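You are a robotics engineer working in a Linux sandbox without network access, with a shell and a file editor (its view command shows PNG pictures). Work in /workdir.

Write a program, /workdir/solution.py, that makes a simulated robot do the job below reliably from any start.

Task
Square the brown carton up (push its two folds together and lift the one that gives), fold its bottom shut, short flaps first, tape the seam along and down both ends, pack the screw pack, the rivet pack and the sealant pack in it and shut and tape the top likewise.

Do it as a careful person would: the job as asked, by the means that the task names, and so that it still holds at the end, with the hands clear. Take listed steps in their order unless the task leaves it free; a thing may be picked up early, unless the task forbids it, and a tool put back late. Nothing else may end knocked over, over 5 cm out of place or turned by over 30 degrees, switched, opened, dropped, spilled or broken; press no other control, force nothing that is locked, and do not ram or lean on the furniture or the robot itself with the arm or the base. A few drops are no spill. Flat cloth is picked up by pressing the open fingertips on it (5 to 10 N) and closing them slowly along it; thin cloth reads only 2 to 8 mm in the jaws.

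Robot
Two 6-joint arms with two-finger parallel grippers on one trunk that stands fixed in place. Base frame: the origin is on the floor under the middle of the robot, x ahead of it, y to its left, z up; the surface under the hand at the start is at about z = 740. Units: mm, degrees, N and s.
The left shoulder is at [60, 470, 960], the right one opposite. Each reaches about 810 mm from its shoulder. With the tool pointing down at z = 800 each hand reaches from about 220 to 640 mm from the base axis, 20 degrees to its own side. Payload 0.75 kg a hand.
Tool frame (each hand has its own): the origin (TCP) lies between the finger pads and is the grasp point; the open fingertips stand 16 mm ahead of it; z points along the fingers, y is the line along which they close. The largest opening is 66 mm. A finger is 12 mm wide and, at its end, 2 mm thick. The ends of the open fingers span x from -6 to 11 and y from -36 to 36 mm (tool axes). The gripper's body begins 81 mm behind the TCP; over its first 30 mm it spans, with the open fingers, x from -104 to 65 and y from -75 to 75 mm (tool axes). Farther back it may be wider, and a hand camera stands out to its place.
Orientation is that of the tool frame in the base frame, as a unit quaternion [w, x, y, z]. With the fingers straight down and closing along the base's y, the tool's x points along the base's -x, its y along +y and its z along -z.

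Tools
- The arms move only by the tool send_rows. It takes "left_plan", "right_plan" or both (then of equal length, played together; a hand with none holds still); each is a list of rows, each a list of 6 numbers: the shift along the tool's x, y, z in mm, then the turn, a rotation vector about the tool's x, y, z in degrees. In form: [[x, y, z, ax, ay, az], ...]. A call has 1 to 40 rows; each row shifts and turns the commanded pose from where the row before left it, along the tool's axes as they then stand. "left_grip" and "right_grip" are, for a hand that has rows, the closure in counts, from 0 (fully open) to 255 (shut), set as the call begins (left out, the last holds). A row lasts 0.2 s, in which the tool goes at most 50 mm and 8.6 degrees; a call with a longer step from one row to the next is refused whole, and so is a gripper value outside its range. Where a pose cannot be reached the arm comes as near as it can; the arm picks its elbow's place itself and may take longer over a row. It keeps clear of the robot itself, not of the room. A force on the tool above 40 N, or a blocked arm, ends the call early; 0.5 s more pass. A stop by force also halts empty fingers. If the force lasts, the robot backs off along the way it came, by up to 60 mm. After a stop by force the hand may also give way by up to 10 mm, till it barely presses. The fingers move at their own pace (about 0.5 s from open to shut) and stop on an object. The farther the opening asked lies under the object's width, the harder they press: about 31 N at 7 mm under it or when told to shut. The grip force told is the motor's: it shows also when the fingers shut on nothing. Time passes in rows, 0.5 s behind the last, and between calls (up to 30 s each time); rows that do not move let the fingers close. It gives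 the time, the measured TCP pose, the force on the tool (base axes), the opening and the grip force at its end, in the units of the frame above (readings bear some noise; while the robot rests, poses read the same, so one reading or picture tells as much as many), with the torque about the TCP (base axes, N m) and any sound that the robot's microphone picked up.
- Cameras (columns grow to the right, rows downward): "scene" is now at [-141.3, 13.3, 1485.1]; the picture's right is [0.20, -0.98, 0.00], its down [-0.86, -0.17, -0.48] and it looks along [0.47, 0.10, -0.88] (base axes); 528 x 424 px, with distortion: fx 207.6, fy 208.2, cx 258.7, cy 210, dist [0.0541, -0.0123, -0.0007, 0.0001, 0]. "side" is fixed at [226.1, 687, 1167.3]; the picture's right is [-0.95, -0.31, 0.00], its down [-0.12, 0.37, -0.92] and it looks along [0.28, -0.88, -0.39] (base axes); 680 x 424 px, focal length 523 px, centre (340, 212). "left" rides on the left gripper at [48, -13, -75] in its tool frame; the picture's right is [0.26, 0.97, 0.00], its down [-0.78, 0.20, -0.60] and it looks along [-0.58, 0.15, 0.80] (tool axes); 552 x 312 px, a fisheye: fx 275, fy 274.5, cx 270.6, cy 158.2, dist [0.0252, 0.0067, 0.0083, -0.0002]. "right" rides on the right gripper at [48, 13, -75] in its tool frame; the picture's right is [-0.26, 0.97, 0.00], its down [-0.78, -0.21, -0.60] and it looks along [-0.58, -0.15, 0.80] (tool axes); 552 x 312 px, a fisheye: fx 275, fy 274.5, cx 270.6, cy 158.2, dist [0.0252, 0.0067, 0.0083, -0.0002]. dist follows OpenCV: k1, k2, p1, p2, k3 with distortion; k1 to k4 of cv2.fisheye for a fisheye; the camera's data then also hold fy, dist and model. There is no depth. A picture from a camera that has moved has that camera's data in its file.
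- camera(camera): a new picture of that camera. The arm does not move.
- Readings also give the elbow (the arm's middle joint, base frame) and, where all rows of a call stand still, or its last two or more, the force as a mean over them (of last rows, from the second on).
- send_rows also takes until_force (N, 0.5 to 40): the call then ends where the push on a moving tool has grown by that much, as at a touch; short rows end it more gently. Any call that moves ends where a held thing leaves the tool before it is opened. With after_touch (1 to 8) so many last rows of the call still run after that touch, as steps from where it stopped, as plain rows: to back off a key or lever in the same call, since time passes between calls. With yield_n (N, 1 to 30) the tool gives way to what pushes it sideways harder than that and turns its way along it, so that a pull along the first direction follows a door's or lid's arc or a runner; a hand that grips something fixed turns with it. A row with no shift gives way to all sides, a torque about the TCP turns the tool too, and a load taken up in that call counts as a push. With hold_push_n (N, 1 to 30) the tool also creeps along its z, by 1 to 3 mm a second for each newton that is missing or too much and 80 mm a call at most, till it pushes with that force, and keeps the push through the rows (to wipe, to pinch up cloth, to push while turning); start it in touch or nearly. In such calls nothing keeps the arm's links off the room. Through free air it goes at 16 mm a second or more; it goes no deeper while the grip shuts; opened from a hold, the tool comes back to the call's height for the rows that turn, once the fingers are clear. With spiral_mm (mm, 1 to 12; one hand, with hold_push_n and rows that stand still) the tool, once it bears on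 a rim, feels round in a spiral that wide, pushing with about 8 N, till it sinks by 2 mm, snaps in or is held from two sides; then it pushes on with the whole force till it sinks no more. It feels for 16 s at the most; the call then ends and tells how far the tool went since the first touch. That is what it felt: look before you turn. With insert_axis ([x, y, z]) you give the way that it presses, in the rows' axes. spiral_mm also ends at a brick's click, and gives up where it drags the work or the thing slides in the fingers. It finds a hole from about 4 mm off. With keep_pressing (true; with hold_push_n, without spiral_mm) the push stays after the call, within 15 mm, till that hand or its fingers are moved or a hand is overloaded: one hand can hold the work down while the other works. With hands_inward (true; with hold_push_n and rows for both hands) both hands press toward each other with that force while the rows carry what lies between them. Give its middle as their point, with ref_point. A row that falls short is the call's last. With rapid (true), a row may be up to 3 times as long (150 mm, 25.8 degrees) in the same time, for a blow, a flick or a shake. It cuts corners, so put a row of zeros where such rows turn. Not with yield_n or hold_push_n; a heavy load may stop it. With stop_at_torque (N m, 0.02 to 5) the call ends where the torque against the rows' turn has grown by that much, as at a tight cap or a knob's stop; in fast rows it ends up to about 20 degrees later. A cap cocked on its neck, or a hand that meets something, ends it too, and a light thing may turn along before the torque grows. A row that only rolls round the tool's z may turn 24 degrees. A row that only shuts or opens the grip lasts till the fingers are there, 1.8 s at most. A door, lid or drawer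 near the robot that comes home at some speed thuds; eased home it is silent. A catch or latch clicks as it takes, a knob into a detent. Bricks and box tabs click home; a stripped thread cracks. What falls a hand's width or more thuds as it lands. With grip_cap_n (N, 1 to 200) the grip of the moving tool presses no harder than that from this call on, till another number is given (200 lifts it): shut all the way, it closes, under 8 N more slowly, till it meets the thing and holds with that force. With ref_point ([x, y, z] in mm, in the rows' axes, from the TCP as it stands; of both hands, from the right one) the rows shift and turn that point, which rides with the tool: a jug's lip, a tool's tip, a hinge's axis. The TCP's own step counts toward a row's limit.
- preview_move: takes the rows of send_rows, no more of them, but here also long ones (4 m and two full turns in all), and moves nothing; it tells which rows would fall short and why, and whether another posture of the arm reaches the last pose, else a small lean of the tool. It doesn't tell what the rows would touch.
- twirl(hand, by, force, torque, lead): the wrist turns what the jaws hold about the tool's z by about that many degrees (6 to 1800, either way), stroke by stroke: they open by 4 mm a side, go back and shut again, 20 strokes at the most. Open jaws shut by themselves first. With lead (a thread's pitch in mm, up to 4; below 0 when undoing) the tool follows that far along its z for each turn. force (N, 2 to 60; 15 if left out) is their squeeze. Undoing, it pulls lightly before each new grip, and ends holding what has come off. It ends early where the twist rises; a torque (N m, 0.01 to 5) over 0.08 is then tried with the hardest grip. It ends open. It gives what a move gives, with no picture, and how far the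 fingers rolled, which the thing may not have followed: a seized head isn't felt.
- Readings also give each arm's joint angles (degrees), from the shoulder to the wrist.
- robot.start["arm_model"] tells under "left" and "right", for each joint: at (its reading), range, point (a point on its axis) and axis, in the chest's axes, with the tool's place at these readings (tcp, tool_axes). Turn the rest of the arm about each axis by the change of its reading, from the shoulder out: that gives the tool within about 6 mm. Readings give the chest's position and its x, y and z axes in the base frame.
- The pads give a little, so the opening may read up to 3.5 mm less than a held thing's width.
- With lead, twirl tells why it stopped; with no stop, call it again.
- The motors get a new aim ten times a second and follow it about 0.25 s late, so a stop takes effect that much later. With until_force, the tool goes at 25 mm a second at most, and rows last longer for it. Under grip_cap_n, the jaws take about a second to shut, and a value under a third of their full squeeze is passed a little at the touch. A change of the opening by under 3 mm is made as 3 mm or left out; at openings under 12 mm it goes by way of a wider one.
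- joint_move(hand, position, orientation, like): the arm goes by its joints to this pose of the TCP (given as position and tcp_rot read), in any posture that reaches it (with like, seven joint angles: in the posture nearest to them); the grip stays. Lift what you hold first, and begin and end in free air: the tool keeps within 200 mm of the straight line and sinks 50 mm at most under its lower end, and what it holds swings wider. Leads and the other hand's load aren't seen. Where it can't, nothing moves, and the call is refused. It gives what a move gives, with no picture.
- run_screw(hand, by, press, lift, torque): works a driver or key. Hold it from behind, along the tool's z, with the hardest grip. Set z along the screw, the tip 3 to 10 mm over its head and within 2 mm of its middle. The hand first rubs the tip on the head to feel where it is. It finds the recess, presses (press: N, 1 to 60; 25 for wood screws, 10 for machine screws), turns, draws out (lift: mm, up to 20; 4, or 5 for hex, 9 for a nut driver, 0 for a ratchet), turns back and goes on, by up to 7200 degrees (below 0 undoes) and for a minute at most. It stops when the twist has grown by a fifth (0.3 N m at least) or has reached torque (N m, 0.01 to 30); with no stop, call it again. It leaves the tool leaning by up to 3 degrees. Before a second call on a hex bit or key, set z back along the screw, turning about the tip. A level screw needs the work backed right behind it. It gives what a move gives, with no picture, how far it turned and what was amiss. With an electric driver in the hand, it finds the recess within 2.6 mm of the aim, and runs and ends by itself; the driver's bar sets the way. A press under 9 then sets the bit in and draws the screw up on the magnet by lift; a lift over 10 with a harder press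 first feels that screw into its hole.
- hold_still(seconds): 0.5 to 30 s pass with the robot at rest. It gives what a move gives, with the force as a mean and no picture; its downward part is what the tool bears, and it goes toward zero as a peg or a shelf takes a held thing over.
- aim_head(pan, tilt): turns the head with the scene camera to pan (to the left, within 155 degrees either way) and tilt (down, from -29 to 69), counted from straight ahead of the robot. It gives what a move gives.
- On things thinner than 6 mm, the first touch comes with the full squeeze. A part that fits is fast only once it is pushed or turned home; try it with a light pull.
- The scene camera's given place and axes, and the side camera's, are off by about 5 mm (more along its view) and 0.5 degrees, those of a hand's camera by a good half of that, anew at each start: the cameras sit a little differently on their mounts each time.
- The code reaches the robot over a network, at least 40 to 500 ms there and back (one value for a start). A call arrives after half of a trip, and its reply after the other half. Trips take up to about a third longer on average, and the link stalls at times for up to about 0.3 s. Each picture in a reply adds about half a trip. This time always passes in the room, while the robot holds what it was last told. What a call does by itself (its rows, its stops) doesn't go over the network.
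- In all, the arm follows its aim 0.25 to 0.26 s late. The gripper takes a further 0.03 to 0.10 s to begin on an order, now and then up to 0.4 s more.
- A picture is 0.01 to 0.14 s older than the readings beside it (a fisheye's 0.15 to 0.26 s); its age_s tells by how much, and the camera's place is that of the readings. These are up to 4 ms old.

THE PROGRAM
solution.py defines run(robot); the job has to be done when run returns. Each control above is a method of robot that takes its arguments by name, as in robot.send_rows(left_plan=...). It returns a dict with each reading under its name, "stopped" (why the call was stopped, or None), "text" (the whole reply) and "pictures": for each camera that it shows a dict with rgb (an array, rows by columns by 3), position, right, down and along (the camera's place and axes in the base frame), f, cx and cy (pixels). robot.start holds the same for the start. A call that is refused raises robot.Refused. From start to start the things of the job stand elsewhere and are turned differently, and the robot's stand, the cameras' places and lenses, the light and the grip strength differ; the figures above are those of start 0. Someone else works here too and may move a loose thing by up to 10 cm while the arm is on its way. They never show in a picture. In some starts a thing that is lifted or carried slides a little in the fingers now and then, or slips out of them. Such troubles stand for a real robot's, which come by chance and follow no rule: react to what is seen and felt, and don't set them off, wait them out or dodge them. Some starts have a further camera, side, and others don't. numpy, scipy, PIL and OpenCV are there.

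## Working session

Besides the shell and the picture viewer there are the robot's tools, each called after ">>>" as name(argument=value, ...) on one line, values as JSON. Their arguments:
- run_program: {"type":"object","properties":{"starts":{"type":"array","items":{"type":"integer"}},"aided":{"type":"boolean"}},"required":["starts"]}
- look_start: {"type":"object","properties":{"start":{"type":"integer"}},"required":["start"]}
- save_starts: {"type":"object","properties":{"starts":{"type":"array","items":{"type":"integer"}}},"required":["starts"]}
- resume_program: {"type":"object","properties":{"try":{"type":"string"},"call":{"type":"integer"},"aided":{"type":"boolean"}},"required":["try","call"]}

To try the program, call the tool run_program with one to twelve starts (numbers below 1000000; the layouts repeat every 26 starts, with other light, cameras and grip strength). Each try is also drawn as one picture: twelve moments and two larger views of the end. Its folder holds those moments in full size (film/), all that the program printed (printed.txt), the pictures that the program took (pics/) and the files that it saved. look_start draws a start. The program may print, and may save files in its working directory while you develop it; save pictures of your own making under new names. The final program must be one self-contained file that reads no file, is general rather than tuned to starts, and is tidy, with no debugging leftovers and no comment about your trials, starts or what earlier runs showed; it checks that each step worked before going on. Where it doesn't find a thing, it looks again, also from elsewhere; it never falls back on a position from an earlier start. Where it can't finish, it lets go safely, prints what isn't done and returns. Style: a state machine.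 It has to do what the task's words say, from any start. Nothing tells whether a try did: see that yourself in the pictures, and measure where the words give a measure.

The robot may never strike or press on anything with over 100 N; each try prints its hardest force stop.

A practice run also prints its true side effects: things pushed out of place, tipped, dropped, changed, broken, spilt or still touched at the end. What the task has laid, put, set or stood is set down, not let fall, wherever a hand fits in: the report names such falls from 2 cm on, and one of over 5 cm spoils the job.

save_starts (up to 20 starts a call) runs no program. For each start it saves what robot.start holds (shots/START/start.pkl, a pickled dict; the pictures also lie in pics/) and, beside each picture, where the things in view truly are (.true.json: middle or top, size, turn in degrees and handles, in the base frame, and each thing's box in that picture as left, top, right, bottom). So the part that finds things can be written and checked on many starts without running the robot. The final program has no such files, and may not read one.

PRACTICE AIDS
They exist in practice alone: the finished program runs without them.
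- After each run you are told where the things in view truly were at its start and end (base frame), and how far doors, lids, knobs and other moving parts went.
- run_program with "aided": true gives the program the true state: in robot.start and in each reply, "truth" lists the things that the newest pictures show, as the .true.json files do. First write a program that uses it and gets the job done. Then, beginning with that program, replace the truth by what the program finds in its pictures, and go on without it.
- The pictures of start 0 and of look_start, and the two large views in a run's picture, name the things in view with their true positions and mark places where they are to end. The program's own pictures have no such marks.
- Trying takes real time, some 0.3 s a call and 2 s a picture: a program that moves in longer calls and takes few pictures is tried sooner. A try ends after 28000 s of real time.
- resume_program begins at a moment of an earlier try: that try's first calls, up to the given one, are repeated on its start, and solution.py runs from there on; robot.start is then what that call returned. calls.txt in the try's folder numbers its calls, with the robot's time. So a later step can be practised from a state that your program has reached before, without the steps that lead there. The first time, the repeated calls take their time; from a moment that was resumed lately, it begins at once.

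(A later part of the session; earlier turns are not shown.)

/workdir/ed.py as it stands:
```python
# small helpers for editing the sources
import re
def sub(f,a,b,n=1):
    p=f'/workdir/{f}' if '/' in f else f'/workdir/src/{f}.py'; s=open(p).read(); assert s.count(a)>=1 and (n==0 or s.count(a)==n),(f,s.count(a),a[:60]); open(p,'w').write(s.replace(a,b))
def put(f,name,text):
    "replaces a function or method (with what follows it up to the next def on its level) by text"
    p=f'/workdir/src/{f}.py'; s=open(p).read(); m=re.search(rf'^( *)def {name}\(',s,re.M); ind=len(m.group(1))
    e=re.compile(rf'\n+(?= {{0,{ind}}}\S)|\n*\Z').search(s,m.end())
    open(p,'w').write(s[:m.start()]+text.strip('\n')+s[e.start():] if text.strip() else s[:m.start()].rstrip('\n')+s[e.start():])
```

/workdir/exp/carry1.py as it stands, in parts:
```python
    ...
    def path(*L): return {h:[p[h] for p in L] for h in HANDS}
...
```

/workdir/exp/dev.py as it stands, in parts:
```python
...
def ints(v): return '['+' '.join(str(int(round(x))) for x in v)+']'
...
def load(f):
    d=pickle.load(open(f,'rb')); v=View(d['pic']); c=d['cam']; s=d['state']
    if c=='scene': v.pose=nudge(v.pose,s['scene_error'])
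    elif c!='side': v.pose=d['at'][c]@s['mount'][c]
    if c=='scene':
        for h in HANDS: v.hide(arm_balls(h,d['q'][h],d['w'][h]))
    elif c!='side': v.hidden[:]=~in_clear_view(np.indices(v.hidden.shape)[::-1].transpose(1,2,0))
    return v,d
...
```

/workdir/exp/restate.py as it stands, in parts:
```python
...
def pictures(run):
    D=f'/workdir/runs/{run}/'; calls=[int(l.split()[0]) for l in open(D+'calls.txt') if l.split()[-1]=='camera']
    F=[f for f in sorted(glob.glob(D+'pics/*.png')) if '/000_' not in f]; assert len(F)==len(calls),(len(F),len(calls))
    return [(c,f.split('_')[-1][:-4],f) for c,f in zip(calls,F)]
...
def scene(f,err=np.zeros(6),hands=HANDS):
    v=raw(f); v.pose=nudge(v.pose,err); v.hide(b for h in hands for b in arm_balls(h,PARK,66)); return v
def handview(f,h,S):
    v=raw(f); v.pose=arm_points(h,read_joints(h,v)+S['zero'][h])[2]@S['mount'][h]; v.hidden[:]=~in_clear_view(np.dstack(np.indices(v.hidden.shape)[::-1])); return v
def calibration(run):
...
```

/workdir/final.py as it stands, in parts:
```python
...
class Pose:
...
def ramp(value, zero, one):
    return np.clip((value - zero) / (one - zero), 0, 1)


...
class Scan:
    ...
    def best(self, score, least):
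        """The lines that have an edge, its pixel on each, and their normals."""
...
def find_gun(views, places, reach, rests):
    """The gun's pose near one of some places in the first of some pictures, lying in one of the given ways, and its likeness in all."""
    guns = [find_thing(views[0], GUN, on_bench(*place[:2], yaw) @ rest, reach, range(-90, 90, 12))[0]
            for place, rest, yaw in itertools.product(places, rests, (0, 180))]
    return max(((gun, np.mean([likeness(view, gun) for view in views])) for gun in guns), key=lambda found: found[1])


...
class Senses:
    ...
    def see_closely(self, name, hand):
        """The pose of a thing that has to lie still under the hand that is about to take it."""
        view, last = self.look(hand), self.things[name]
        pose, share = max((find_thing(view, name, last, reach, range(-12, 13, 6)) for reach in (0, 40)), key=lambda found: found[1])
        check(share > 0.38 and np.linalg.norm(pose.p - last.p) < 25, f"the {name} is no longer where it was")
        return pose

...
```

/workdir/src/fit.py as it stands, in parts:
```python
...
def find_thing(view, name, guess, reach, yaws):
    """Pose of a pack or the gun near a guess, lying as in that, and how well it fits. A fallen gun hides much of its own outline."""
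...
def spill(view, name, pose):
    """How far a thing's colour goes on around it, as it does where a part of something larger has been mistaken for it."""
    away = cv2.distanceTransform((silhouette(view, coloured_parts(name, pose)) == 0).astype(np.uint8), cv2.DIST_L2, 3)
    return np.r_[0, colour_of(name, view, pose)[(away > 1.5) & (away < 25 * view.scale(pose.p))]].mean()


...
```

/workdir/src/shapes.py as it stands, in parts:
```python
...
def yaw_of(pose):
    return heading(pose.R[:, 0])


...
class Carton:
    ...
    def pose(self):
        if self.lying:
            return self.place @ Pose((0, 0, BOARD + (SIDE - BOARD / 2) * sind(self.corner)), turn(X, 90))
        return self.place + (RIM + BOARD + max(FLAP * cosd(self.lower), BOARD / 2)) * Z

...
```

View /workdir/runs/134_start292/film.png

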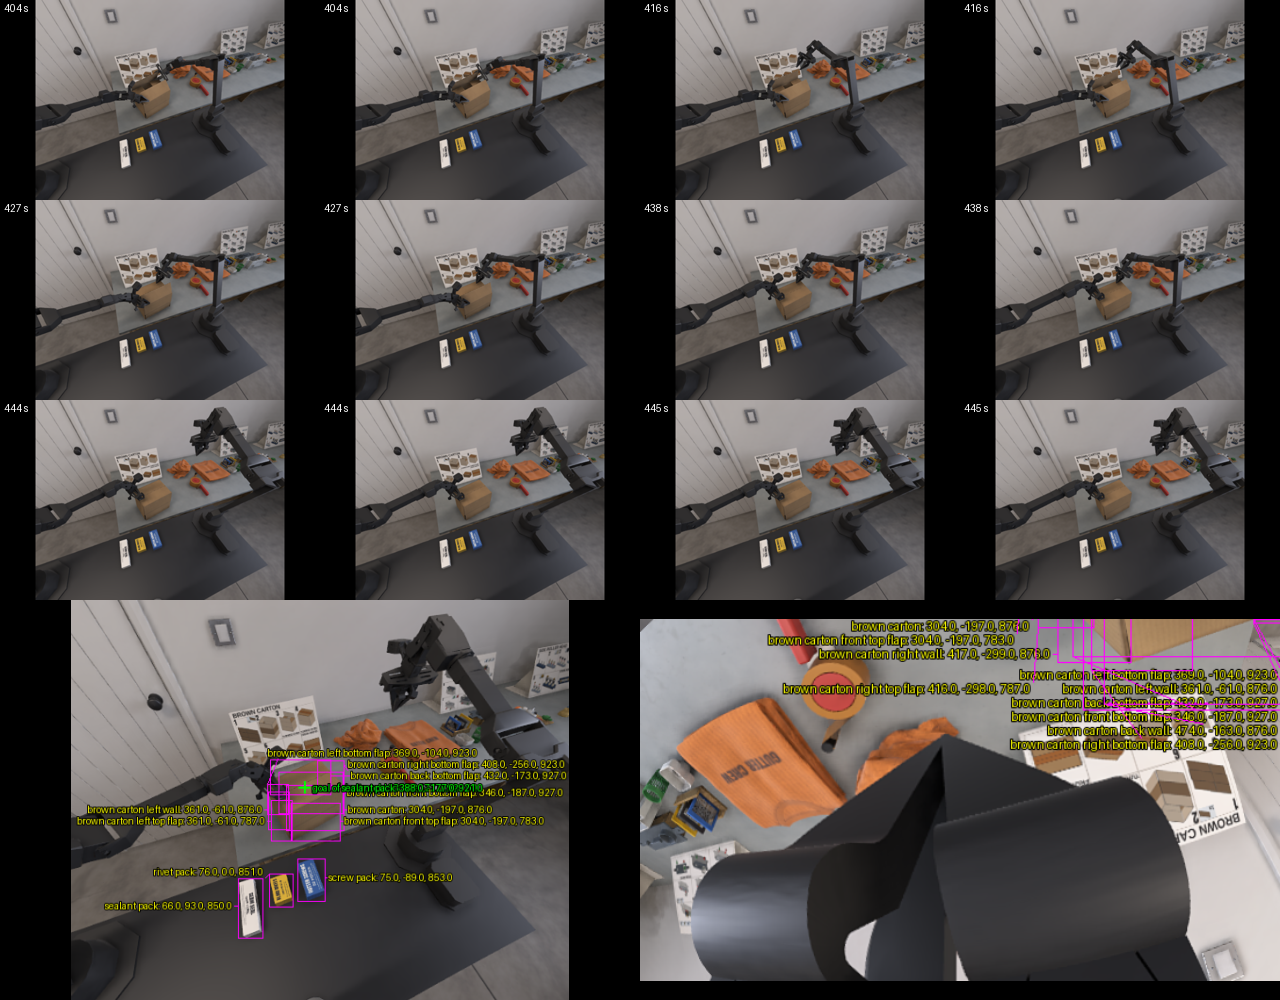

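```bash
cd /workdir && ls runs/134_start292 runs/133_start292 | tr '\n' ' '; echo; for r in 133 134; do grep -ah "leaving\|left again\|tips\|carton \|!!" runs/${r}_start292/log.txt runs/${r}_start292/*/log.txt 2>/dev/null | cut -c1-200; done
python3 - <<'X'
import sys; sys.path.insert(0,'/workdir/exp')
from restate import *
P=pictures('127_start284')
T={int(l.split()[0]):l.split()[1] for l in open('/workdir/runs/127_start284/calls.txt')}
print(' '.join(f'{c}:{h[0]}:{os.path.basename(f)[:3]}@{T[c]}' for c,h,f in P[-60:]))
X
```

```text
runs/133_start292: calls.txt film film.png joints2.txt log.txt p194_scene.pkl p194_scene.png p195_scene.pkl p195_scene.png pics printed.txt solution.py  runs/134_start292: calls.txt ck_207.pkl ck_210.pkl film film.png joints2.txt log.txt p197_scene.pkl p197_scene.png p200_scene.pkl p200_scene.png p206_scene.pkl p206_scene.png p209_scene.pkl p209_scene.png pics printed.txt solution.py 
      leaving right [1]
!! AttributeError: Can't get local object 'run.<locals>.rest'
      leaving right [37]
      left again right [4]
   truth@197: Kbf=8 [carton 325 -201 882 y-76 t92] fbf=43 lbf=88 lw=90 rbf=86 rw=90
   truth@200: Kbf=90 [carton 303 -199 875 y-78 t90] fbf=21 ftf=10 lbf=90 lw=89 rbf=90 rw=89
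      leaving left [5]
   truth@206: Kbf=90 [carton 303 -197 876 y-77 t90] fbf=90 lbf=90 lw=88 rbf=90 rw=88
   truth@209: Kbf=90 [carton 303 -197 876 y-77 t90] fbf=90 lbf=90 lw=88 rbf=90 rw=88
      carton [392 -177] y-78 c90 moved [1 -16 -8] fit 0.99 err [-2 8 -1 2]
      tips [-83 6 9] [73 59 9]
285:r:322@608.4 287:s:324@611.2 288:s:325@612.8 289:s:326@614.5 293:r:330@623.0 296:r:333@625.7 302:s:339@635.0 309:s:346@650.8 312:r:349@654.7 314:s:351@657.5 315:s:352@659.0 319:r:356@666.7 323:s:360@674.7 324:s:361@675.8 325:s:362@676.1 328:r:365@680.1 330:s:367@682.8 331:s:368@684.4 335:r:372@692.2 338:r:375@695.0 342:s:379@703.2 343:s:380@704.4 344:s:381@704.7 347:r:384@708.8 349:s:386@711.5 350:s:387@713.0 354:r:391@720.7 358:s:395@728.9 359:s:396@730.0 360:s:397@730.3 363:r:400@734.3 365:s:402@737.0 366:s:403@738.5 370:r:407@746.4 374:s:411@754.4 375:s:412@755.4 376:s:413@755.7 379:r:416@759.6 381:s:418@762.4 382:s:419@763.9 386:r:423@771.5 389:r:426@774.3 396:s:433@785.3 403:s:440@799.7 406:r:443@803.6 408:s:445@806.3 413:s:450@820.6 414:s:451@820.9 430:s:467@863.6 431:s:468@863.8 435:r:472@874.3 438:r:475@876.8 444:r:481@886.0 449:r:486@901.7 477:r:516@971.6 482:s:521@993.1 483:s:522@994.1 486:l:525@999.2 490:r:529@1007.2 492:s:531@1010.5
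```

```bash
cd /workdir && python3 - <<'X'
import cv2,glob,numpy as np
D='runs/127_start284/pics/'
F=[glob.glob(D+f'{n}_*.png')[0] for n in (356,372,375,391,407,423,426,443)]
I=[cv2.imread(f) for f in F]
for i,f in zip(I,F): cv2.putText(i,f.split('/')[-1],(5,20),0,0.6,(0,255,255),2)
I.append(np.zeros_like(I[0]))
cv2.imwrite('v/a.png',np.vstack([np.hstack(I[k:k+3]) for k in (0,3,6)]))
X
grep -n "def find_thing" -A32 src/fit.py; grep -n "def see_packs" -A28 src/senses.py
```

```text
100:def find_thing(view, name, guess, reach, yaws):
101-    """Pose of a pack or the gun near a guess, lying as in that, and how well it fits. A fallen gun hides much of its own outline."""
102-    level, fallen = lambda x, y, yaw: Pose((x, y, guess.p[2]), turn(Z, yaw - yaw_of(guess)) @ guess.R), roll_of(guess)
103-    fit = Fit(view, colour_of(name, view, guess), lambda *numbers: coloured_parts(name, level(*numbers))[:1 if fallen else 2])
104-    numbers = vec(*guess.p[:2], yaw_of(guess))
105-    for far in (reach, 20) if reach else ():
106-        numbers = fit.search([(*numbers[:2], yaw_of(guess) + yaw) for yaw in yaws], far)
107-    if fallen:
108-        best = minimize(lambda n: -likeness(view, level(*n)), numbers, method="Nelder-Mead",
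109-                        options=dict(initial_simplex=numbers + (12, 12, 5) * np.eye(4, 3), xatol=1, fatol=0.01))
110-        return level(*best.x), -best.fun
111-    numbers, share = fit.refine(numbers, vec(20, 20, 10))
112-    return level(*numbers), share
113-
114-
115-def likeness(view, gun):
116-    """How well the red and the brown of a picture agree with those of the gun, its parts painted from the farthest on."""
117-    eye, (handle, hub) = gun.inv() @ view.pose.p, coloured_parts(GUN, gun)
118-    plate = gun @ [(x, y, -28) for x, y in ((-36, -31), (-36, 22), (68, 25), (145, -47), (137, -56))]
119-    parts = [(plate, 1), (gun @ disc(37, -24.5), 2), (gun @ (disc(52, -24) + disc(52, 24)), 3), (hub, 2)][::1 if eye[2] > 0 else -1]
120-    parts.insert(0 if eye[0] > -20 or eye[2] < -20 else 4, (handle, 2))
121-    painted = np.zeros(view.light.shape, np.uint8)
122-    for corners, colour in parts:
123-        painted[silhouette(view, [corners]) > 0] = colour
124-    side = 1 + int(80 * view.scale(gun.p))
125-    near = (cv2.dilate(painted, np.ones((side, side))) > 0) & (view.hidden < 0.5)
126-    red, is_red, is_tape = view.scarlet[near], painted[near] == 2, painted[near] == 3
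127-    tape = ramp(view.brown[near], 0.3, 0.42) * ramp((view.yellow - 1.1 * view.red)[near], -0.04, 0.04)
128-    return red[is_red].sum() / (np.maximum(red, is_red).sum() + 5) * (0.5 + 0.5 * tape[is_tape].sum() / (is_tape.sum() + 5))
129-
130-
131-def find_gun(views, places, reach, rests):
132-    """The gun's pose near one of some places in the first of some pictures, lying in one of the given ways, and its likeness in all."""
81:    def see_packs(self, names):
82-        """Finds packs, wherever they lie within reach."""
83-        for name in names:
84-            for view in self.views(self.things.get(name, PACK_AREAS[0][0])):
85-                found = [find_thing(view, name, *area, range(-90, 90, 12)) for area in PACK_AREAS]
86-                fits = [share - spill(view, name, pose) - ramp(pose.p[0], 660, 740) for pose, share in found]
87-                if max(fits) > 0.55:
88-                    self.things[name] = found[np.argmax(fits)][0]
89-                    break
90-            else:
91-                raise Trouble(f"the {name} is not to be seen")
92-
93-    def see_gun(self):
94-        """Finds the gun. If it does not lie on its plate, the hand takes a second look to tell how it does."""
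95-        for view in self.views(self.things.get(GUN, on_bench(*GUN_PLACES[0], 0))):
96-            gun, like = find_gun([view], GUN_PLACES, 200, GUN_RESTS[:1])
97-            if like < 0.43:
98-                gun, like = find_gun([view], GUN_PLACES, 200, GUN_RESTS[1:])
99-                if like > 0.15:
100-                    handle = gun @ (-75, -18, 0)
101-                    gun, like = find_gun([self.look_from("right", vec(*handle[:2], 1090), handle), view], [handle], 150, GUN_RESTS)
102-            log("      gun", ints([*gun.p[:2], yaw_of(gun), roll_of(gun), 100 * like]))
103-            if like > 0.42:
104-                self.things[GUN] = gun
105-                return gun
106-        raise Trouble("the tape gun is not to be seen")
107-
108-    def see_closely(self, name, hand):
109-        """The pose of a thing that has to lie still under the hand that is about to take it."""
```

View /workdir/v/a.png

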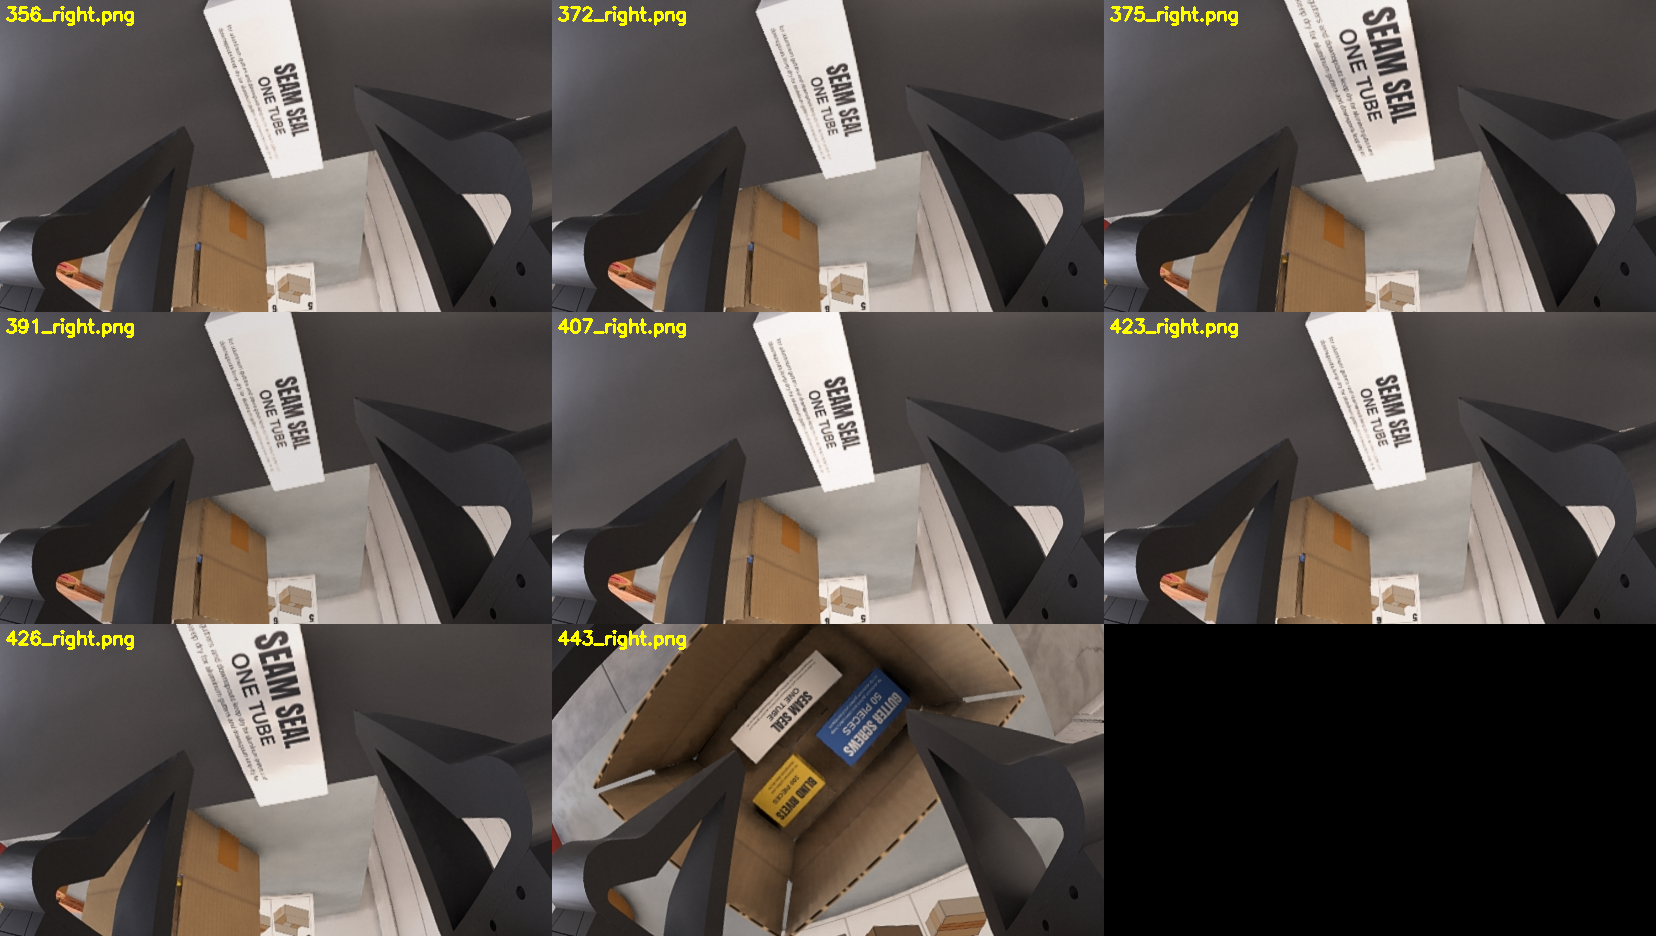

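```bash
cd /workdir && sed -n 1,99p src/fit.py; cat > exp/t284.py <<'X'
import sys; sys.path.insert(0,'/workdir/exp')
from restate import *
run='127_start284'; S=calibration(run); D=f'/workdir/runs/{run}/pics/'
name='sealant pack'
out=[]
for sc,cl in ((351,(356,)),(367,(372,375)),(386,(391,)),(402,(407,)),(418,(423,426))):
    v=scene(glob.glob(D+f'{sc}_*.png')[0],S['scene_error'])
    found=[find_thing(v,name,*area,range(-90,90,12)) for area in PACK_AREAS]
    fits=[share-spill(v,name,pose)-ramp(pose.p[0],660,740) for pose,share in found]
    last=found[np.argmax(fits)][0]; print(sc,ints([*last.p,yaw_of(last)]),round(max(fits),2))
    for c in cl:
        v=handview(glob.glob(D+f'{c}_*.png')[0],'right',S)
        F=[find_thing(v,name,last,reach,range(-12,13,6)) for reach in (0,40)]
        print('   ',c,*[f'{ints([*p.p[:2],yaw_of(p)])} {s:.2f}' for p,s in F]); last=max(F,key=lambda f:f[1])[0]
X
python3 exp/t284.py
```

```text
# ---------------------------------------------------------------- fitting solid things to pictures

def silhouette(view, solids):
    """How many of some convex solids, each given by its corners, cover each pixel; two at the most."""
    blank = np.zeros(view.light.shape, np.uint8)
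    hulls = [cv2.convexHull((16 * view.project(corners)).astype(np.int32)) for corners in solids]
    return np.minimum(sum(cv2.fillConvexPoly(blank.copy(), hull, 1, shift=4) for hull in hulls), 2)


class Fit:
    """Fits a thing to the pixels of its colour. `solids` gives its convex parts for the numbers x, y, yaw and maybe more."""

    def __init__(self, view, colour, solids):
        self.view, self.colour, self.solids = view, colour.astype(np.float32), solids

    def slide(self, numbers, reach):
        """The best place within some millimetres for the silhouette as it is, and its score."""
        view, solids = self.view, self.solids(*numbers)
        cover, middle = silhouette(view, solids), np.concatenate(solids).mean(0)
        around = cv2.distanceTransform((cover == 0).astype(np.uint8), cv2.DIST_L2, 3) < 20 * view.scale(middle)
        (u, v, w, h), r = cv2.boundingRect(around.astype(np.uint8)), int(reach * view.scale(middle))
        if not w:
            return 0.0, numbers
        evidence = np.pad((self.colour - 0.4) * (1 - view.hidden), r)[v:v + h + 2 * r, u:u + w + 2 * r]
        pattern = np.where(cover > 0, cover, -1.5 * around)[v:v + h, u:u + w].astype(np.float32)
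        _, score, _, corner = cv2.minMaxLoc(cv2.matchTemplate(evidence, pattern, cv2.TM_CCORR))
        shift = view.at_height(view.project(middle) + corner - r, middle[2]) - middle
        return score, np.r_[numbers[:2] + shift[:2], numbers[2:]]

    def search(self, guesses, reach):
        rough = sorted((self.slide(vec(*guess), reach) for guess in guesses), key=lambda found: -found[0])
        return max((self.slide(numbers, 15) for _, numbers in rough[:20]), key=lambda found: found[0])[1]

    def rim(self, numbers):
        """Unhidden points of the silhouette's rim, as weights of the solids' corners, with their pixels and outward normals."""
        view, solids = self.view, self.solids(*numbers)
        corners, first, weights, normals = np.concatenate(solids), 0, [], []
        pixels, one = view.project(corners), np.eye(len(corners))
        for solid in solids:
            hull = first + cv2.convexHull(pixels[first:first + len(solid)].astype(np.float32), returnPoints=False).ravel()
            for a, b in zip(hull, np.roll(hull, -1)):
                du, dv = pixels[b] - pixels[a]
                count = int(np.hypot(du, dv) / 2.5)
                weights += [one[a] + (k + 0.5) / count * (one[b] - one[a]) for k in range(count)]
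                normals += [unit((dv, -du)) for _ in range(count)]
            first += len(solid)
        weights, normals = np.array(weights), np.array(normals)
        pixels = view.project(weights @ corners)
        covered = sample(silhouette(view, solids), pixels + (1.5 + 3 * view.scale(corners[0])) * normals) > 0
        free = ~covered & (sample(view.hidden, pixels + 2 * normals, 1) + sample(view.hidden, pixels - 2 * normals, 1) < 0.5)
        return weights[free], pixels[free], normals[free]

    def refine(self, numbers, spread):
        """The numbers with which the rim lies on the colour's border, and the share of the rim that then does."""
        view, start, share = self.view, numbers, 0.0
        near = 1 + view.scale(self.solids(*numbers)[0][0])
        for reach in near * vec(5, 3, 2, 2):
            weights, pixels, normals = self.rim(numbers)
            if len(pixels) < 10:
                return numbers, 0.0
            scan = Scan(pixels, normals, reach)
            at_border = ramp(np.maximum(scan(self.colour, -2), scan(self.colour, -3.5)) - scan(self.colour, 2.5), 0.1, 0.5)
            step = np.linalg.norm(scan(view.hues, 0.75) - scan(view.hues, -0.75), axis=2)
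            i, found, normals = scan.best(np.sqrt(step) * at_border * (scan(view.hidden, 2) < 0.5), 0.25)
            errors = lambda n: ((view.project(weights[i] @ np.concatenate(self.solids(*n))) - found) * normals).sum(1)
            numbers = least_squares(lambda n: np.r_[errors(n) * 3 / reach, (n - start) / spread], numbers, loss="cauchy", x_scale=spread, max_nfev=8).x
            share = (np.abs(errors(numbers)) < near).sum() / len(pixels)
        return numbers, share


def colour_of(name, view, place):
    """How much each pixel has the colour of a pack or of the gun's red parts, judged against what lies around a place."""
    def around(image, percent):
        return np.percentile(np.r_[0, (values := view.ground_map(image * (1 - view.hidden), place, (160, 160), 5))[values != 0]], percent)

    if name == GUN:
        return view.scarlet
    if name == "rivet pack":
        return ramp(view.yellow - 1.5 * view.red, 0.15, 0.5) * ramp(view.red, -0.05, 0.05)
    if name == "screw pack":
        return ramp(around(view.brown, 50) - view.brown, 0.12, 0.35) * ramp(view.light, 0.15, 0.3)
    white = view.light * (np.abs(view.brown) < 0.22)
    dim, bright = around(white, (50, 98))
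    return ramp(white, 0.8 * dim + 0.2 * bright, 0.45 * dim + 0.55 * bright + 1e-3)


def disc(radius, z):
    """Points round the axis of the gun's roll."""
    return [(36.5 + radius * cosd(a), 9.7 + radius * sind(a), z) for a in range(0, 360, 15)]


def coloured_parts(name, pose):
    if name == GUN:
        handle = np.concatenate([CORNERS * half for half in ((64, 11.5, 11.4), (64, 7.5, 15.4))]) + (-86.7, -18, 0)
        return [pose @ handle, pose @ disc(37, 24.5)]
    corners = pack_block(name, pose).corners()
    return [corners, corners[1::2]]


errors [0.3 0.3 0.3 0.3 0.4 0.2 0.3 0.2 0.2 0.2 0.2 0.3]
351 [74 88 833 1] 0.92
    356 [66 88 1] 0.87 [79 88 1] 0.81
367 [74 88 833 1] 0.91
    372 [65 88 1] 0.87 [80 88 1] 0.78
    375 [78 88 1] 0.85 [78 88 1] 0.85
386 [74 88 833 1] 0.9
    391 [64 88 1] 0.87 [78 88 1] 0.80
402 [74 88 833 1] 0.91
    407 [66 88 1] 0.87 [77 88 1] 0.81
418 [74 88 833 1] 0.91
    423 [77 88 1] 0.84 [78 88 1] 0.81
    426 [78 88 1] 0.88 [81 88 1] 0.76
```

```bash
cd /workdir && sed -n 1,80p src/senses.py; grep -n "def in_clear_view" -A14 src/*.py; grep -n "^PACKS" -A3 src/*.py; grep -n "def before_taking" -A8 src/*.py; grep -n "def on_pack" -A10 src/*.py
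```

```text
# ---------------------------------------------------------------- knowing where things are

GAZE = dict(pan=-20, tilt=50)
BENCH_MIDDLE = on_bench(450, -200, 0)
FAR_CORNER = vec(294, 137, 8)                       # in the flat carton's frame
GUN_PLACES = [(460, y) for y in (-700, -420, -120)]
PACK_AREAS = [*[(on_bench(x, y, 0), 110) for y in (60, 250, -130, -320) for x in (550, 380)], (Pose((60, 0, TABLE)), 130)]


def in_clear_view(pixels):
    """Which pixels of a hand camera's picture lie beside the fingers."""
    u, v = pixels[..., 0], pixels[..., 1]
    return (np.abs(u - 275) < 265) & (v > 8) & (v < 304) & ((v < 80) | (np.abs(u - 272) < 60 + 0.2 * v))


def facing(hand, eye, target, roll, nod):
    """Tool pose from which the hand's camera, at `eye`, sees a target some degrees above the middle of its picture."""
    tool = Pose(eye, axes(target - eye, x=turn(Z, roll) @ X)) @ MOUNT[hand].inv()
    return tool.about(eye, tool.R[:, 1], -nod)


class Senses:
    def __init__(self, robot):
        self.robot = robot
        self.arms = Arms(robot)
        self.mount, self.scene_error, self.calibrated = dict(MOUNT), np.zeros(6), False
        self.flat, self.carton, self.seat, self.things = None, None, None, {}

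    def look(self, camera):
        if camera != "scene":
            self.arms.read(self.robot.hold_still(seconds=0.5))
        arms, view = self.arms, View(self.robot.camera(camera=camera)["pictures"][camera])
        if camera == "scene":
            view.pose = nudge(view.pose, self.scene_error)
            view.hide(ball for h in HANDS for ball in arm_balls(h, arms.joints(h), arms.width[h]))
        else:
            view.pose = arms.at(camera) @ self.mount[camera]
            view.hidden[:] = ~in_clear_view(np.dstack(np.indices(view.hidden.shape)[::-1]))
        return view

    def park(self, *hands):
        self.arms.go(42, **{h: PARK for h in hands})
        self.arms.settle(*hands)

    def look_from(self, hand, eye, target):
        """A picture from a parked hand, which takes its camera as near to `eye` as it can and goes back."""
        for short, nod in itertools.product(range(0, 700, 30), (12, 0)):
            tools = [facing(hand, eye + short * unit((SHOULDER[hand] - eye) * (1, 1, 0)), target, roll, nod) for roll in range(0, 360, 10)]
            options = [q for tool in tools if (q := self.arms.solve(hand, tool, PARK, margin=8)) is not None and q[4] > 15]
            if options:
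                self.arms.go(42, grip={hand: OPEN}, **{hand: min(options, key=lambda q: np.abs(q - PARK).sum())})
                view = self.look(hand)
                self.park(hand)
                return view
        return self.look(hand)

    def views(self, place):
        """Pictures of a place, for as long as more are asked for: from the head, with the head turned to it, and from the hands."""
        yield self.look("scene")
        self.robot.aim_head(pan=heading(place.p + 140 * X), tilt=58)
        view = self.look("scene")
        self.robot.aim_head(**GAZE)
        yield view
        for hand in HANDS:
            if self.arms.parked(hand):
                yield self.look_from(hand, vec(*place.p[:2], 1090), place.p)

    def see_flat(self):
        for view in self.views(BENCH_MIDDLE):
            self.flat = search_flat(view)
            if self.flat:
                return self.flat
        raise Trouble("the flat carton is not to be seen")

    def see_cloth(self):
        """Whether cloth, which is more strongly coloured than card, lies against the flat carton's far corner."""
        view = self.look("scene")
        brown = lambda points: np.median(sample(view.brown, view.project(self.flat @ points)))
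        return brown(FAR_CORNER + [(-14, 15, 0), (8, 15, 0), (14, -7, 0)]) > 1.5 * brown(FLAT_TOP.points)

src/senses.py:10:def in_clear_view(pixels):
src/senses.py-11-    """Which pixels of a hand camera's picture lie beside the fingers."""
src/senses.py-12-    u, v = pixels[..., 0], pixels[..., 1]
src/senses.py-13-    return (np.abs(u - 275) < 265) & (v > 8) & (v < 304) & ((v < 80) | (np.abs(u - 272) < 60 + 0.2 * v))
src/senses.py-14-
src/senses.py-15-
src/senses.py-16-def facing(hand, eye, target, roll, nod):
src/senses.py-17-    """Tool pose from which the hand's camera, at `eye`, sees a target some degrees above the middle of its picture."""
src/senses.py-18-    tool = Pose(eye, axes(target - eye, x=turn(Z, roll) @ X)) @ MOUNT[hand].inv()
src/senses.py-19-    return tool.about(eye, tool.R[:, 1], -nod)
src/senses.py-20-
src/senses.py-21-
src/senses.py-22-class Senses:
src/senses.py-23-    def __init__(self, robot):
src/senses.py-24-        self.robot = robot
src/shapes.py:7:PACKS = {"screw pack": vec(50, 26, 20), "rivet pack": vec(35, 24, 18), "sealant pack": vec(67.5, 20, 17)}
src/shapes.py-8-GUN = "tape gun"
src/shapes.py-9-CORNERS = np.array(list(itertools.product((-1, 1), repeat=3)), float)
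src/shapes.py-10-GUN_RESTS = [Pose(height * Z, turn(Y, -pitch) @ turn(X, roll))      # the ways in which the gun can lie, the first on its side plate
src/flaps.py:28:def before_taking(pose):
src/flaps.py-29-    """From here the hand's camera sees what the tool is to take."""
src/flaps.py-30-    return pose + 70 * Z + 35 * unit(pose.R[:, 0] * (1, 1, 0))
src/flaps.py-31-
src/flaps.py-32-
src/flaps.py-33-def on_flat(point, yaw, force=(0, 0, 0), hand="right"):
src/flaps.py-34-    """A hand's fingertips on a point of the flat carton, the tool leaning toward its shoulder."""
src/flaps.py-35-    out = (point - SHOULDER[hand]) * (1, 1, 0)
src/flaps.py-36-    tilt = np.interp(np.linalg.norm(out), (480, 720), (5, 45))
src/flaps.py:22:def on_pack(pack, pitch=0, lean=0, roll=0):
src/flaps.py-23-    """The jaws close across a pack; the tool is pitched along it, and leans across it where that is the only way to reach."""
src/flaps.py-24-    R = turn(X, lean) @ turn(Y, pitch) @ turn(Z, roll) @ axes(-Z, x=X)
src/flaps.py-25-    return pack @ Pose(max(22, 17 + abs(lean) / 3) * Z - R @ (3, 0, 9), R)
src/flaps.py-26-
src/flaps.py-27-
src/flaps.py-28-def before_taking(pose):
src/flaps.py-29-    """From here the hand's camera sees what the tool is to take."""
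src/flaps.py-30-    return pose + 70 * Z + 35 * unit(pose.R[:, 0] * (1, 1, 0))
src/flaps.py-31-
src/flaps.py-32-
```

```bash
cd /workdir && nproc && cat > exp/tclose.py <<'X'
import sys; sys.path.insert(0,'/workdir/exp')
from restate import *
from multiprocessing import Pool
def cases(run):
    "close looks at a pack, each with the scene's estimate before it"
    out=[]
    try: S=calibration(run)
    except Exception as e: return out
    P=pictures(run); cache={}
    for k,(c,h,f) in enumerate(P[:-1]):
        if h=='scene' or k<12 or P[k-1][1]!='scene': continue
        v=handview(f,h,S); tool=v.pose@S['mount'][h].inv()
        if tool.R[2,2]>-0.5 or not(820<tool.p[2]<870 or 905<tool.p[2]<950 and tool.p[0]<220): continue
        back=[p for p in P[:k] if p[1]=='scene'][-2 if tool.p[2]>900 else -1]
        sv=scene(back[2],S['scene_error']); best=None
        for name in PACKS:
            area=Pose((*tool.p[:2],TABLE if tool.p[2]>900 else BENCH))
            pose,share=find_thing(sv,name,area,70,range(-90,90,12))
            d=np.linalg.norm((pose.p-tool.p)[:2])
            if share>0.6 and d<60 and (best is None or d<best[0]): best=d,name,pose
        if best: out.append((run,h,f,P[k+1][2] if P[k+1][1]==h else None,best[1],best[2]))
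    return out
if __name__=='__main__':
    R=sorted(os.path.basename(d) for d in glob.glob('/workdir/runs/12[67]_start*'))
    with Pool(8) as p: C=sum(p.map(cases,R),[])
    pickle.dump(C,open('/workdir/v/close.pkl','wb')); print(len(C),collections.Counter(c[4] for c in C))
X
time OMP_NUM_THREADS=1 python3 exp/tclose.py | tail -1
```

```text
2
errors [0.3 0.4 0.4 0.2 0.2 0.2 0.1 0.2 0.2 0.2 0.2 0.1]multiprocessing.pool.RemoteTraceback: 
"""
Traceback (most recent call last):
  File "/workdir/exp/tclose.py", line 12, in cases
    v=handview(f,h,S); tool=v.pose@S['mount'][h].inv()
  File "/workdir/exp/restate.py", line 13, in handview
    v=raw(f); v.pose=arm_points(h,read_joints(h,v)+S['zero'][h])[2]@S['mount'][h]; v.hidden[:]=~in_clear_view(np.dstack(np.indices(v.hidden.shape)[::-1])); return v
                                  ~~~~~~~~~~~^^^^^
  File "/workdir/exp/restate.py", line 9, in read_joints
    def read_joints(h,v): return min(postures(h,v.pose@MOUNT[h].inv()),key=lambda q:np.abs(q-PARK).sum())
                                 ~~~^^^^^^^^^^^^^^^^^^^^^^^^^^^^^^^^^^^^^^^^^^^^^^^^^^^^^^^^^^^^^^^^^^^^^
ValueError: min() iterable argument is empty
"""

The above exception was the direct cause of the following exception:

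Traceback (most recent call last):
  File "/workdir/exp/tclose.py", line 25, in <module>
    with Pool(8) as p: C=sum(p.map(cases,R),[])
                             ~~~~~^^^^^^^^^
ValueError: min() iterable argument is empty

real	1m40.614s
user	3m11.355s
sys	0m2.580s
```

```bash
cd /workdir && python3 - <<'X'
from ed import *
sub('exp/tclose.py',"        v=handview(f,h,S); tool=v.pose@S['mount'][h].inv()\n","        try: v=handview(f,h,S)\n        except ValueError: continue\n        tool=v.pose@S['mount'][h].inv()\n")
sub('exp/tclose.py','Pool(8)','Pool(2)')
X
time OMP_NUM_THREADS=1 python3 exp/tclose.py | tail -1
cat > exp/tclose2.py <<'X'
import sys; sys.path.insert(0,'/workdir/exp')
from restate import *
from multiprocessing import Pool
C=pickle.load(open('/workdir/v/close.pkl','rb'))
def one(c):
    run,h,f,f2,name,last=c; S=calibration(run); v=handview(f,h,S); o=[]
    for d in (0,-3,3):
        l=last@Pose((d,0,0))
        for reach in (0,40):
            p,s=find_thing(v,name,l,reach,range(-12,13,6)); o.append((*(last.inv()@p).p[:2],s))
    return run[-3:],os.path.basename(f)[:3],name[:3],'T' if last.p[2]>TABLE else 'B',np.array(o)
if __name__=='__main__':
    with Pool(2) as p: R=p.map(one,C)
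    pickle.dump(R,open('/workdir/v/close2.pkl','wb'))
    for r in R:
        o=r[-1]
        if np.ptp(o[:,0])>6 or np.abs(o[:,0]).max()>10: print(*r[:-1],*[f'{x:.0f}/{s:.2f}' for x,y,s in o])
X
time OMP_NUM_THREADS=1 python3 exp/tclose2.py
```

```text
151 Counter({'sealant pack': 53, 'rivet pack': 49, 'screw pack': 49})
276 116 sea B 0/0.13 69/1.00 -7/0.07 69/1.00 -2/0.09 69/1.00
276 370 sea B 1/1.00 -8/0.81 1/1.00 -9/0.80 1/1.00 -8/0.81
284 356 sea B -8/0.87 5/0.81 -22/0.87 4/0.80 3/0.82 4/0.80
284 372 sea B -9/0.87 7/0.78 -22/0.87 7/0.78 3/0.83 3/0.82
284 391 sea B -11/0.87 4/0.81 -23/0.87 5/0.80 3/0.84 3/0.82
284 407 sea B -7/0.87 3/0.81 -21/0.87 3/0.80 2/0.84 3/0.81
286 090 riv B 0/0.00 9/0.00 -3/0.00 14/0.00 3/0.00 9/0.00
287 357 sea B 11/1.00 11/1.00 2/0.82 11/1.00 11/1.00 11/1.00
288 379 sea B -1/1.00 -9/0.82 -1/1.00 -1/0.98 -1/1.00 -1/1.00
291 116 sea B 0/0.00 140/0.33 -3/0.00 137/0.32 3/0.00 142/0.33
293 116 sea B 2/1.00 95/0.39 2/1.00 94/0.38 2/1.00 94/0.39
real	1m10.361s
user	2m8.208s
sys	0m0.545s

real	0m35.523s
user	1m6.387s
sys	0m1.041s
```

```bash
cd /workdir && cat > exp/tclose3.py <<'X'
import sys; sys.path.insert(0,'/workdir/exp')
from restate import *
from multiprocessing import Pool
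def one(run):
    S=calibration(run); P=pictures(run); out=[]
    for k,(c,h,f) in enumerate(P[:-1]):
        if h!='right' or k<12 or P[k-1][1]!='scene' or P[k+1][1]!='right': continue
        try: v=handview(f,h,S)
        except ValueError: continue
        tool=v.pose@S['mount'][h].inv()
        if tool.R[2,2]>-0.5 or tool.p[1]>-380 or tool.p[2]>900: continue
        sv=scene(P[k-1][2],S['scene_error'],('right',)); last,like=find_gun([sv],GUN_PLACES,200,GUN_RESTS[:1])
        if like<0.43: continue
        o=''
        for v in (v,handview(P[k+1][2],h,S)):
            F=[find_thing(v,GUN,last,reach,range(-12,13,6)) for reach in (0,40)]
            a=max(F,key=lambda f:f[1]); b=max(F,key=lambda f:f[1]-np.linalg.norm(f[0].p-last.p)/120)
            o+=f' | {np.linalg.norm(a[0].p-last.p):.0f}/{a[1]:.2f}'+(f' CHANGED by {np.linalg.norm(a[0].p-b[0].p):.0f}/{b[1]:.2f}' if np.linalg.norm(a[0].p-b[0].p)>1.5 else ''); last=a[0]
        out.append(run[-3:]+o)
    return out
if __name__=='__main__':
    R=sorted(os.path.basename(d) for d in glob.glob('/workdir/runs/12[67]_start*'))
    with Pool(2) as p: O=sum(p.map(one,R),[])
    print(len(O)); print('\n'.join(o for o in O if 'CHANGED' in o)); print(O[:6])
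X
time OMP_NUM_THREADS=1 python3 exp/tclose3.py | tail -12; grep -an -i "stop\|force" runs/127_start285/calls.txt | head; python3 - <<'X'
import sys; sys.path.insert(0,'/workdir/exp')
from restate import *
P=pictures('127_start285')
T={int(l.split()[0]):l.split()[1] for l in open('/workdir/runs/127_start285/calls.txt')}
print(' '.join(f'{c}:{h[0]}:{os.path.basename(f)[:3]}@{T[c]}' for c,h,f in P[-36:]))
X
```

```text
53

['272 | 2/0.92 | 1/0.89', '272 | 1/0.91 | 0/0.89', '272 | 2/0.91 | 1/0.89', '272 | 2/0.92 | 0/0.88', '273 | 6/0.93 | 0/0.86', '273 | 5/0.93 | 0/0.87']
386:r:426@862.9 393:r:433@879.9 398:s:439@901.4 400:s:441@903.7 401:s:442@904.9 402:s:443@905.5 410:s:451@930.7 411:s:452@931.1 415:r:456@941.7 418:r:459@944.7 424:r:465@954.6 429:r:470@970.8 453:r:496@1039.2 458:s:501@1060.6 459:s:502@1061.8 462:l:505@1067.0 466:r:509@1075.3 468:s:511@1079.0 481:s:524@1113.0 482:s:525@1114.2 483:s:526@1114.8 486:l:529@1120.5 490:r:533@1129.3 492:s:535@1133.2 500:s:543@1158.6 501:s:544@1159.1 505:r:548@1170.1 508:r:551@1173.0 514:r:557@1183.0 519:r:562@1199.0 545:r:589@1269.8 550:s:595@1291.3 551:s:596@1292.4 554:l:599@1298.1 558:r:603@1307.0 560:s:605@1310.8
real	0m47.746s
user	1m24.473s
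sys	0m0.491s
```

```bash
cd /workdir && python3 - <<'X'
from ed import *
sub('senses','''        pose, share = max((find_thing(view, name, last, reach, range(-12, 13, 6)) for reach in (0, 40)), key=lambda found: found[1])
''','''        fits = [find_thing(view, name, last, reach, range(-12, 13, 6)) for reach in (0, 40)]
        pose, share = max(fits, key=lambda fit: fit[1] - np.linalg.norm(fit[0].p - last.p) / 120)
''')
import cv2,glob,numpy as np
D='runs/127_start285/pics/'
F=[glob.glob(D+f'{n}_*.png')[0] for n in (511,524,535,543)]
I=[cv2.resize(cv2.imread(f)[90:330,100:420],None,fx=2,fy=2,interpolation=cv2.INTER_CUBIC) for f in F]
for i,f in zip(I,F): cv2.putText(i,f.split('/')[-1],(5,20),0,0.6,(0,255,255),2)
cv2.imwrite('v/a.png',np.vstack([np.hstack(I[k:k+2]) for k in (0,2)]))
X
sed -n 466,502p runs/127_start285/calls.txt | tr '\n' ';'; ls runs/127_start285/film; grep -n "def on_long_flap" -A16 src/flaps.py
```

```text
466 1075.3 s camera;467 1078.7 s send_rows;468 1079.0 s camera;469 1083.6 s send_rows;470 1088.5 s send_rows;471 1091.1 s send_rows;472 1092.2 s send_rows;473 1095.7 s send_rows;474 1099.2 s send_rows;475 1100.7 s send_rows;476 1102.2 s send_rows;477 1106.1 s send_rows;478 1109.8 s send_rows;479 1111.3 s send_rows;480 1112.8 s send_rows;481 1113.0 s camera;482 1114.2 s camera;483 1114.8 s camera;484 1119.1 s send_rows;485 1120.3 s hold_still;486 1120.5 s camera;487 1124.7 s send_rows;488 1128.0 s send_rows;489 1129.2 s hold_still;490 1129.3 s camera;491 1133.0 s send_rows;492 1133.2 s camera;493 1137.1 s send_rows;494 1139.0 s send_rows;495 1143.1 s send_rows;496 1147.6 s send_rows;497 1149.7 s send_rows;498 1153.9 s send_rows;499 1158.5 s send_rows;500 1158.6 s camera;501 1159.1 s camera;502 1166.4 s send_rows;00_0s.png
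01_161s.png
02_392s.png
03_596s.png
04_688s.png
05_802s.png
06_904s.png
07_931s.png
08_1062s.png
09_1115s.png
10_1291s.png
11_1311s.png
69:def on_long_flap(top, hand, angle, spread=0.0, force=0.0, out=80.0):
70-    """With the fingers spread, only the outer one bears on the flap."""
71-    s = OWN_SIDE[hand]
72-    along, inward = vec(0, -s * sind(angle), cosd(angle)), vec(0, -s * cosd(angle), -sind(angle))
73-    point = vec(s * out, s * (SIDE - spread / 2), BOARD) + np.interp(angle, (20, 80), (66, 54)) * along - 6 * inward
74-    return touching(top, point, slanted(hand, 35), force * inward)
75-
76-
77-def forking(top, hand, angle, force=0.0):
78-    """The jaws lie on both faces of the long flap, and the inner finger bears on the short flap."""
79-    s = OWN_SIDE[hand]
80-    point = vec(s * (END - 45 * sind(angle)), s * SIDE, 7 + 45 * cosd(angle) - 10 * (angle < 0))
81-    return touching(top, point, slanted(hand, 50), -force * Z)
82-
83-
84-def bending(top, hand, angle, loose=0.0, force=0.0):
85-    """The fork turned in about the long flap's crease; a loose one reaches deeper and keeps its inner finger at the wall."""
```

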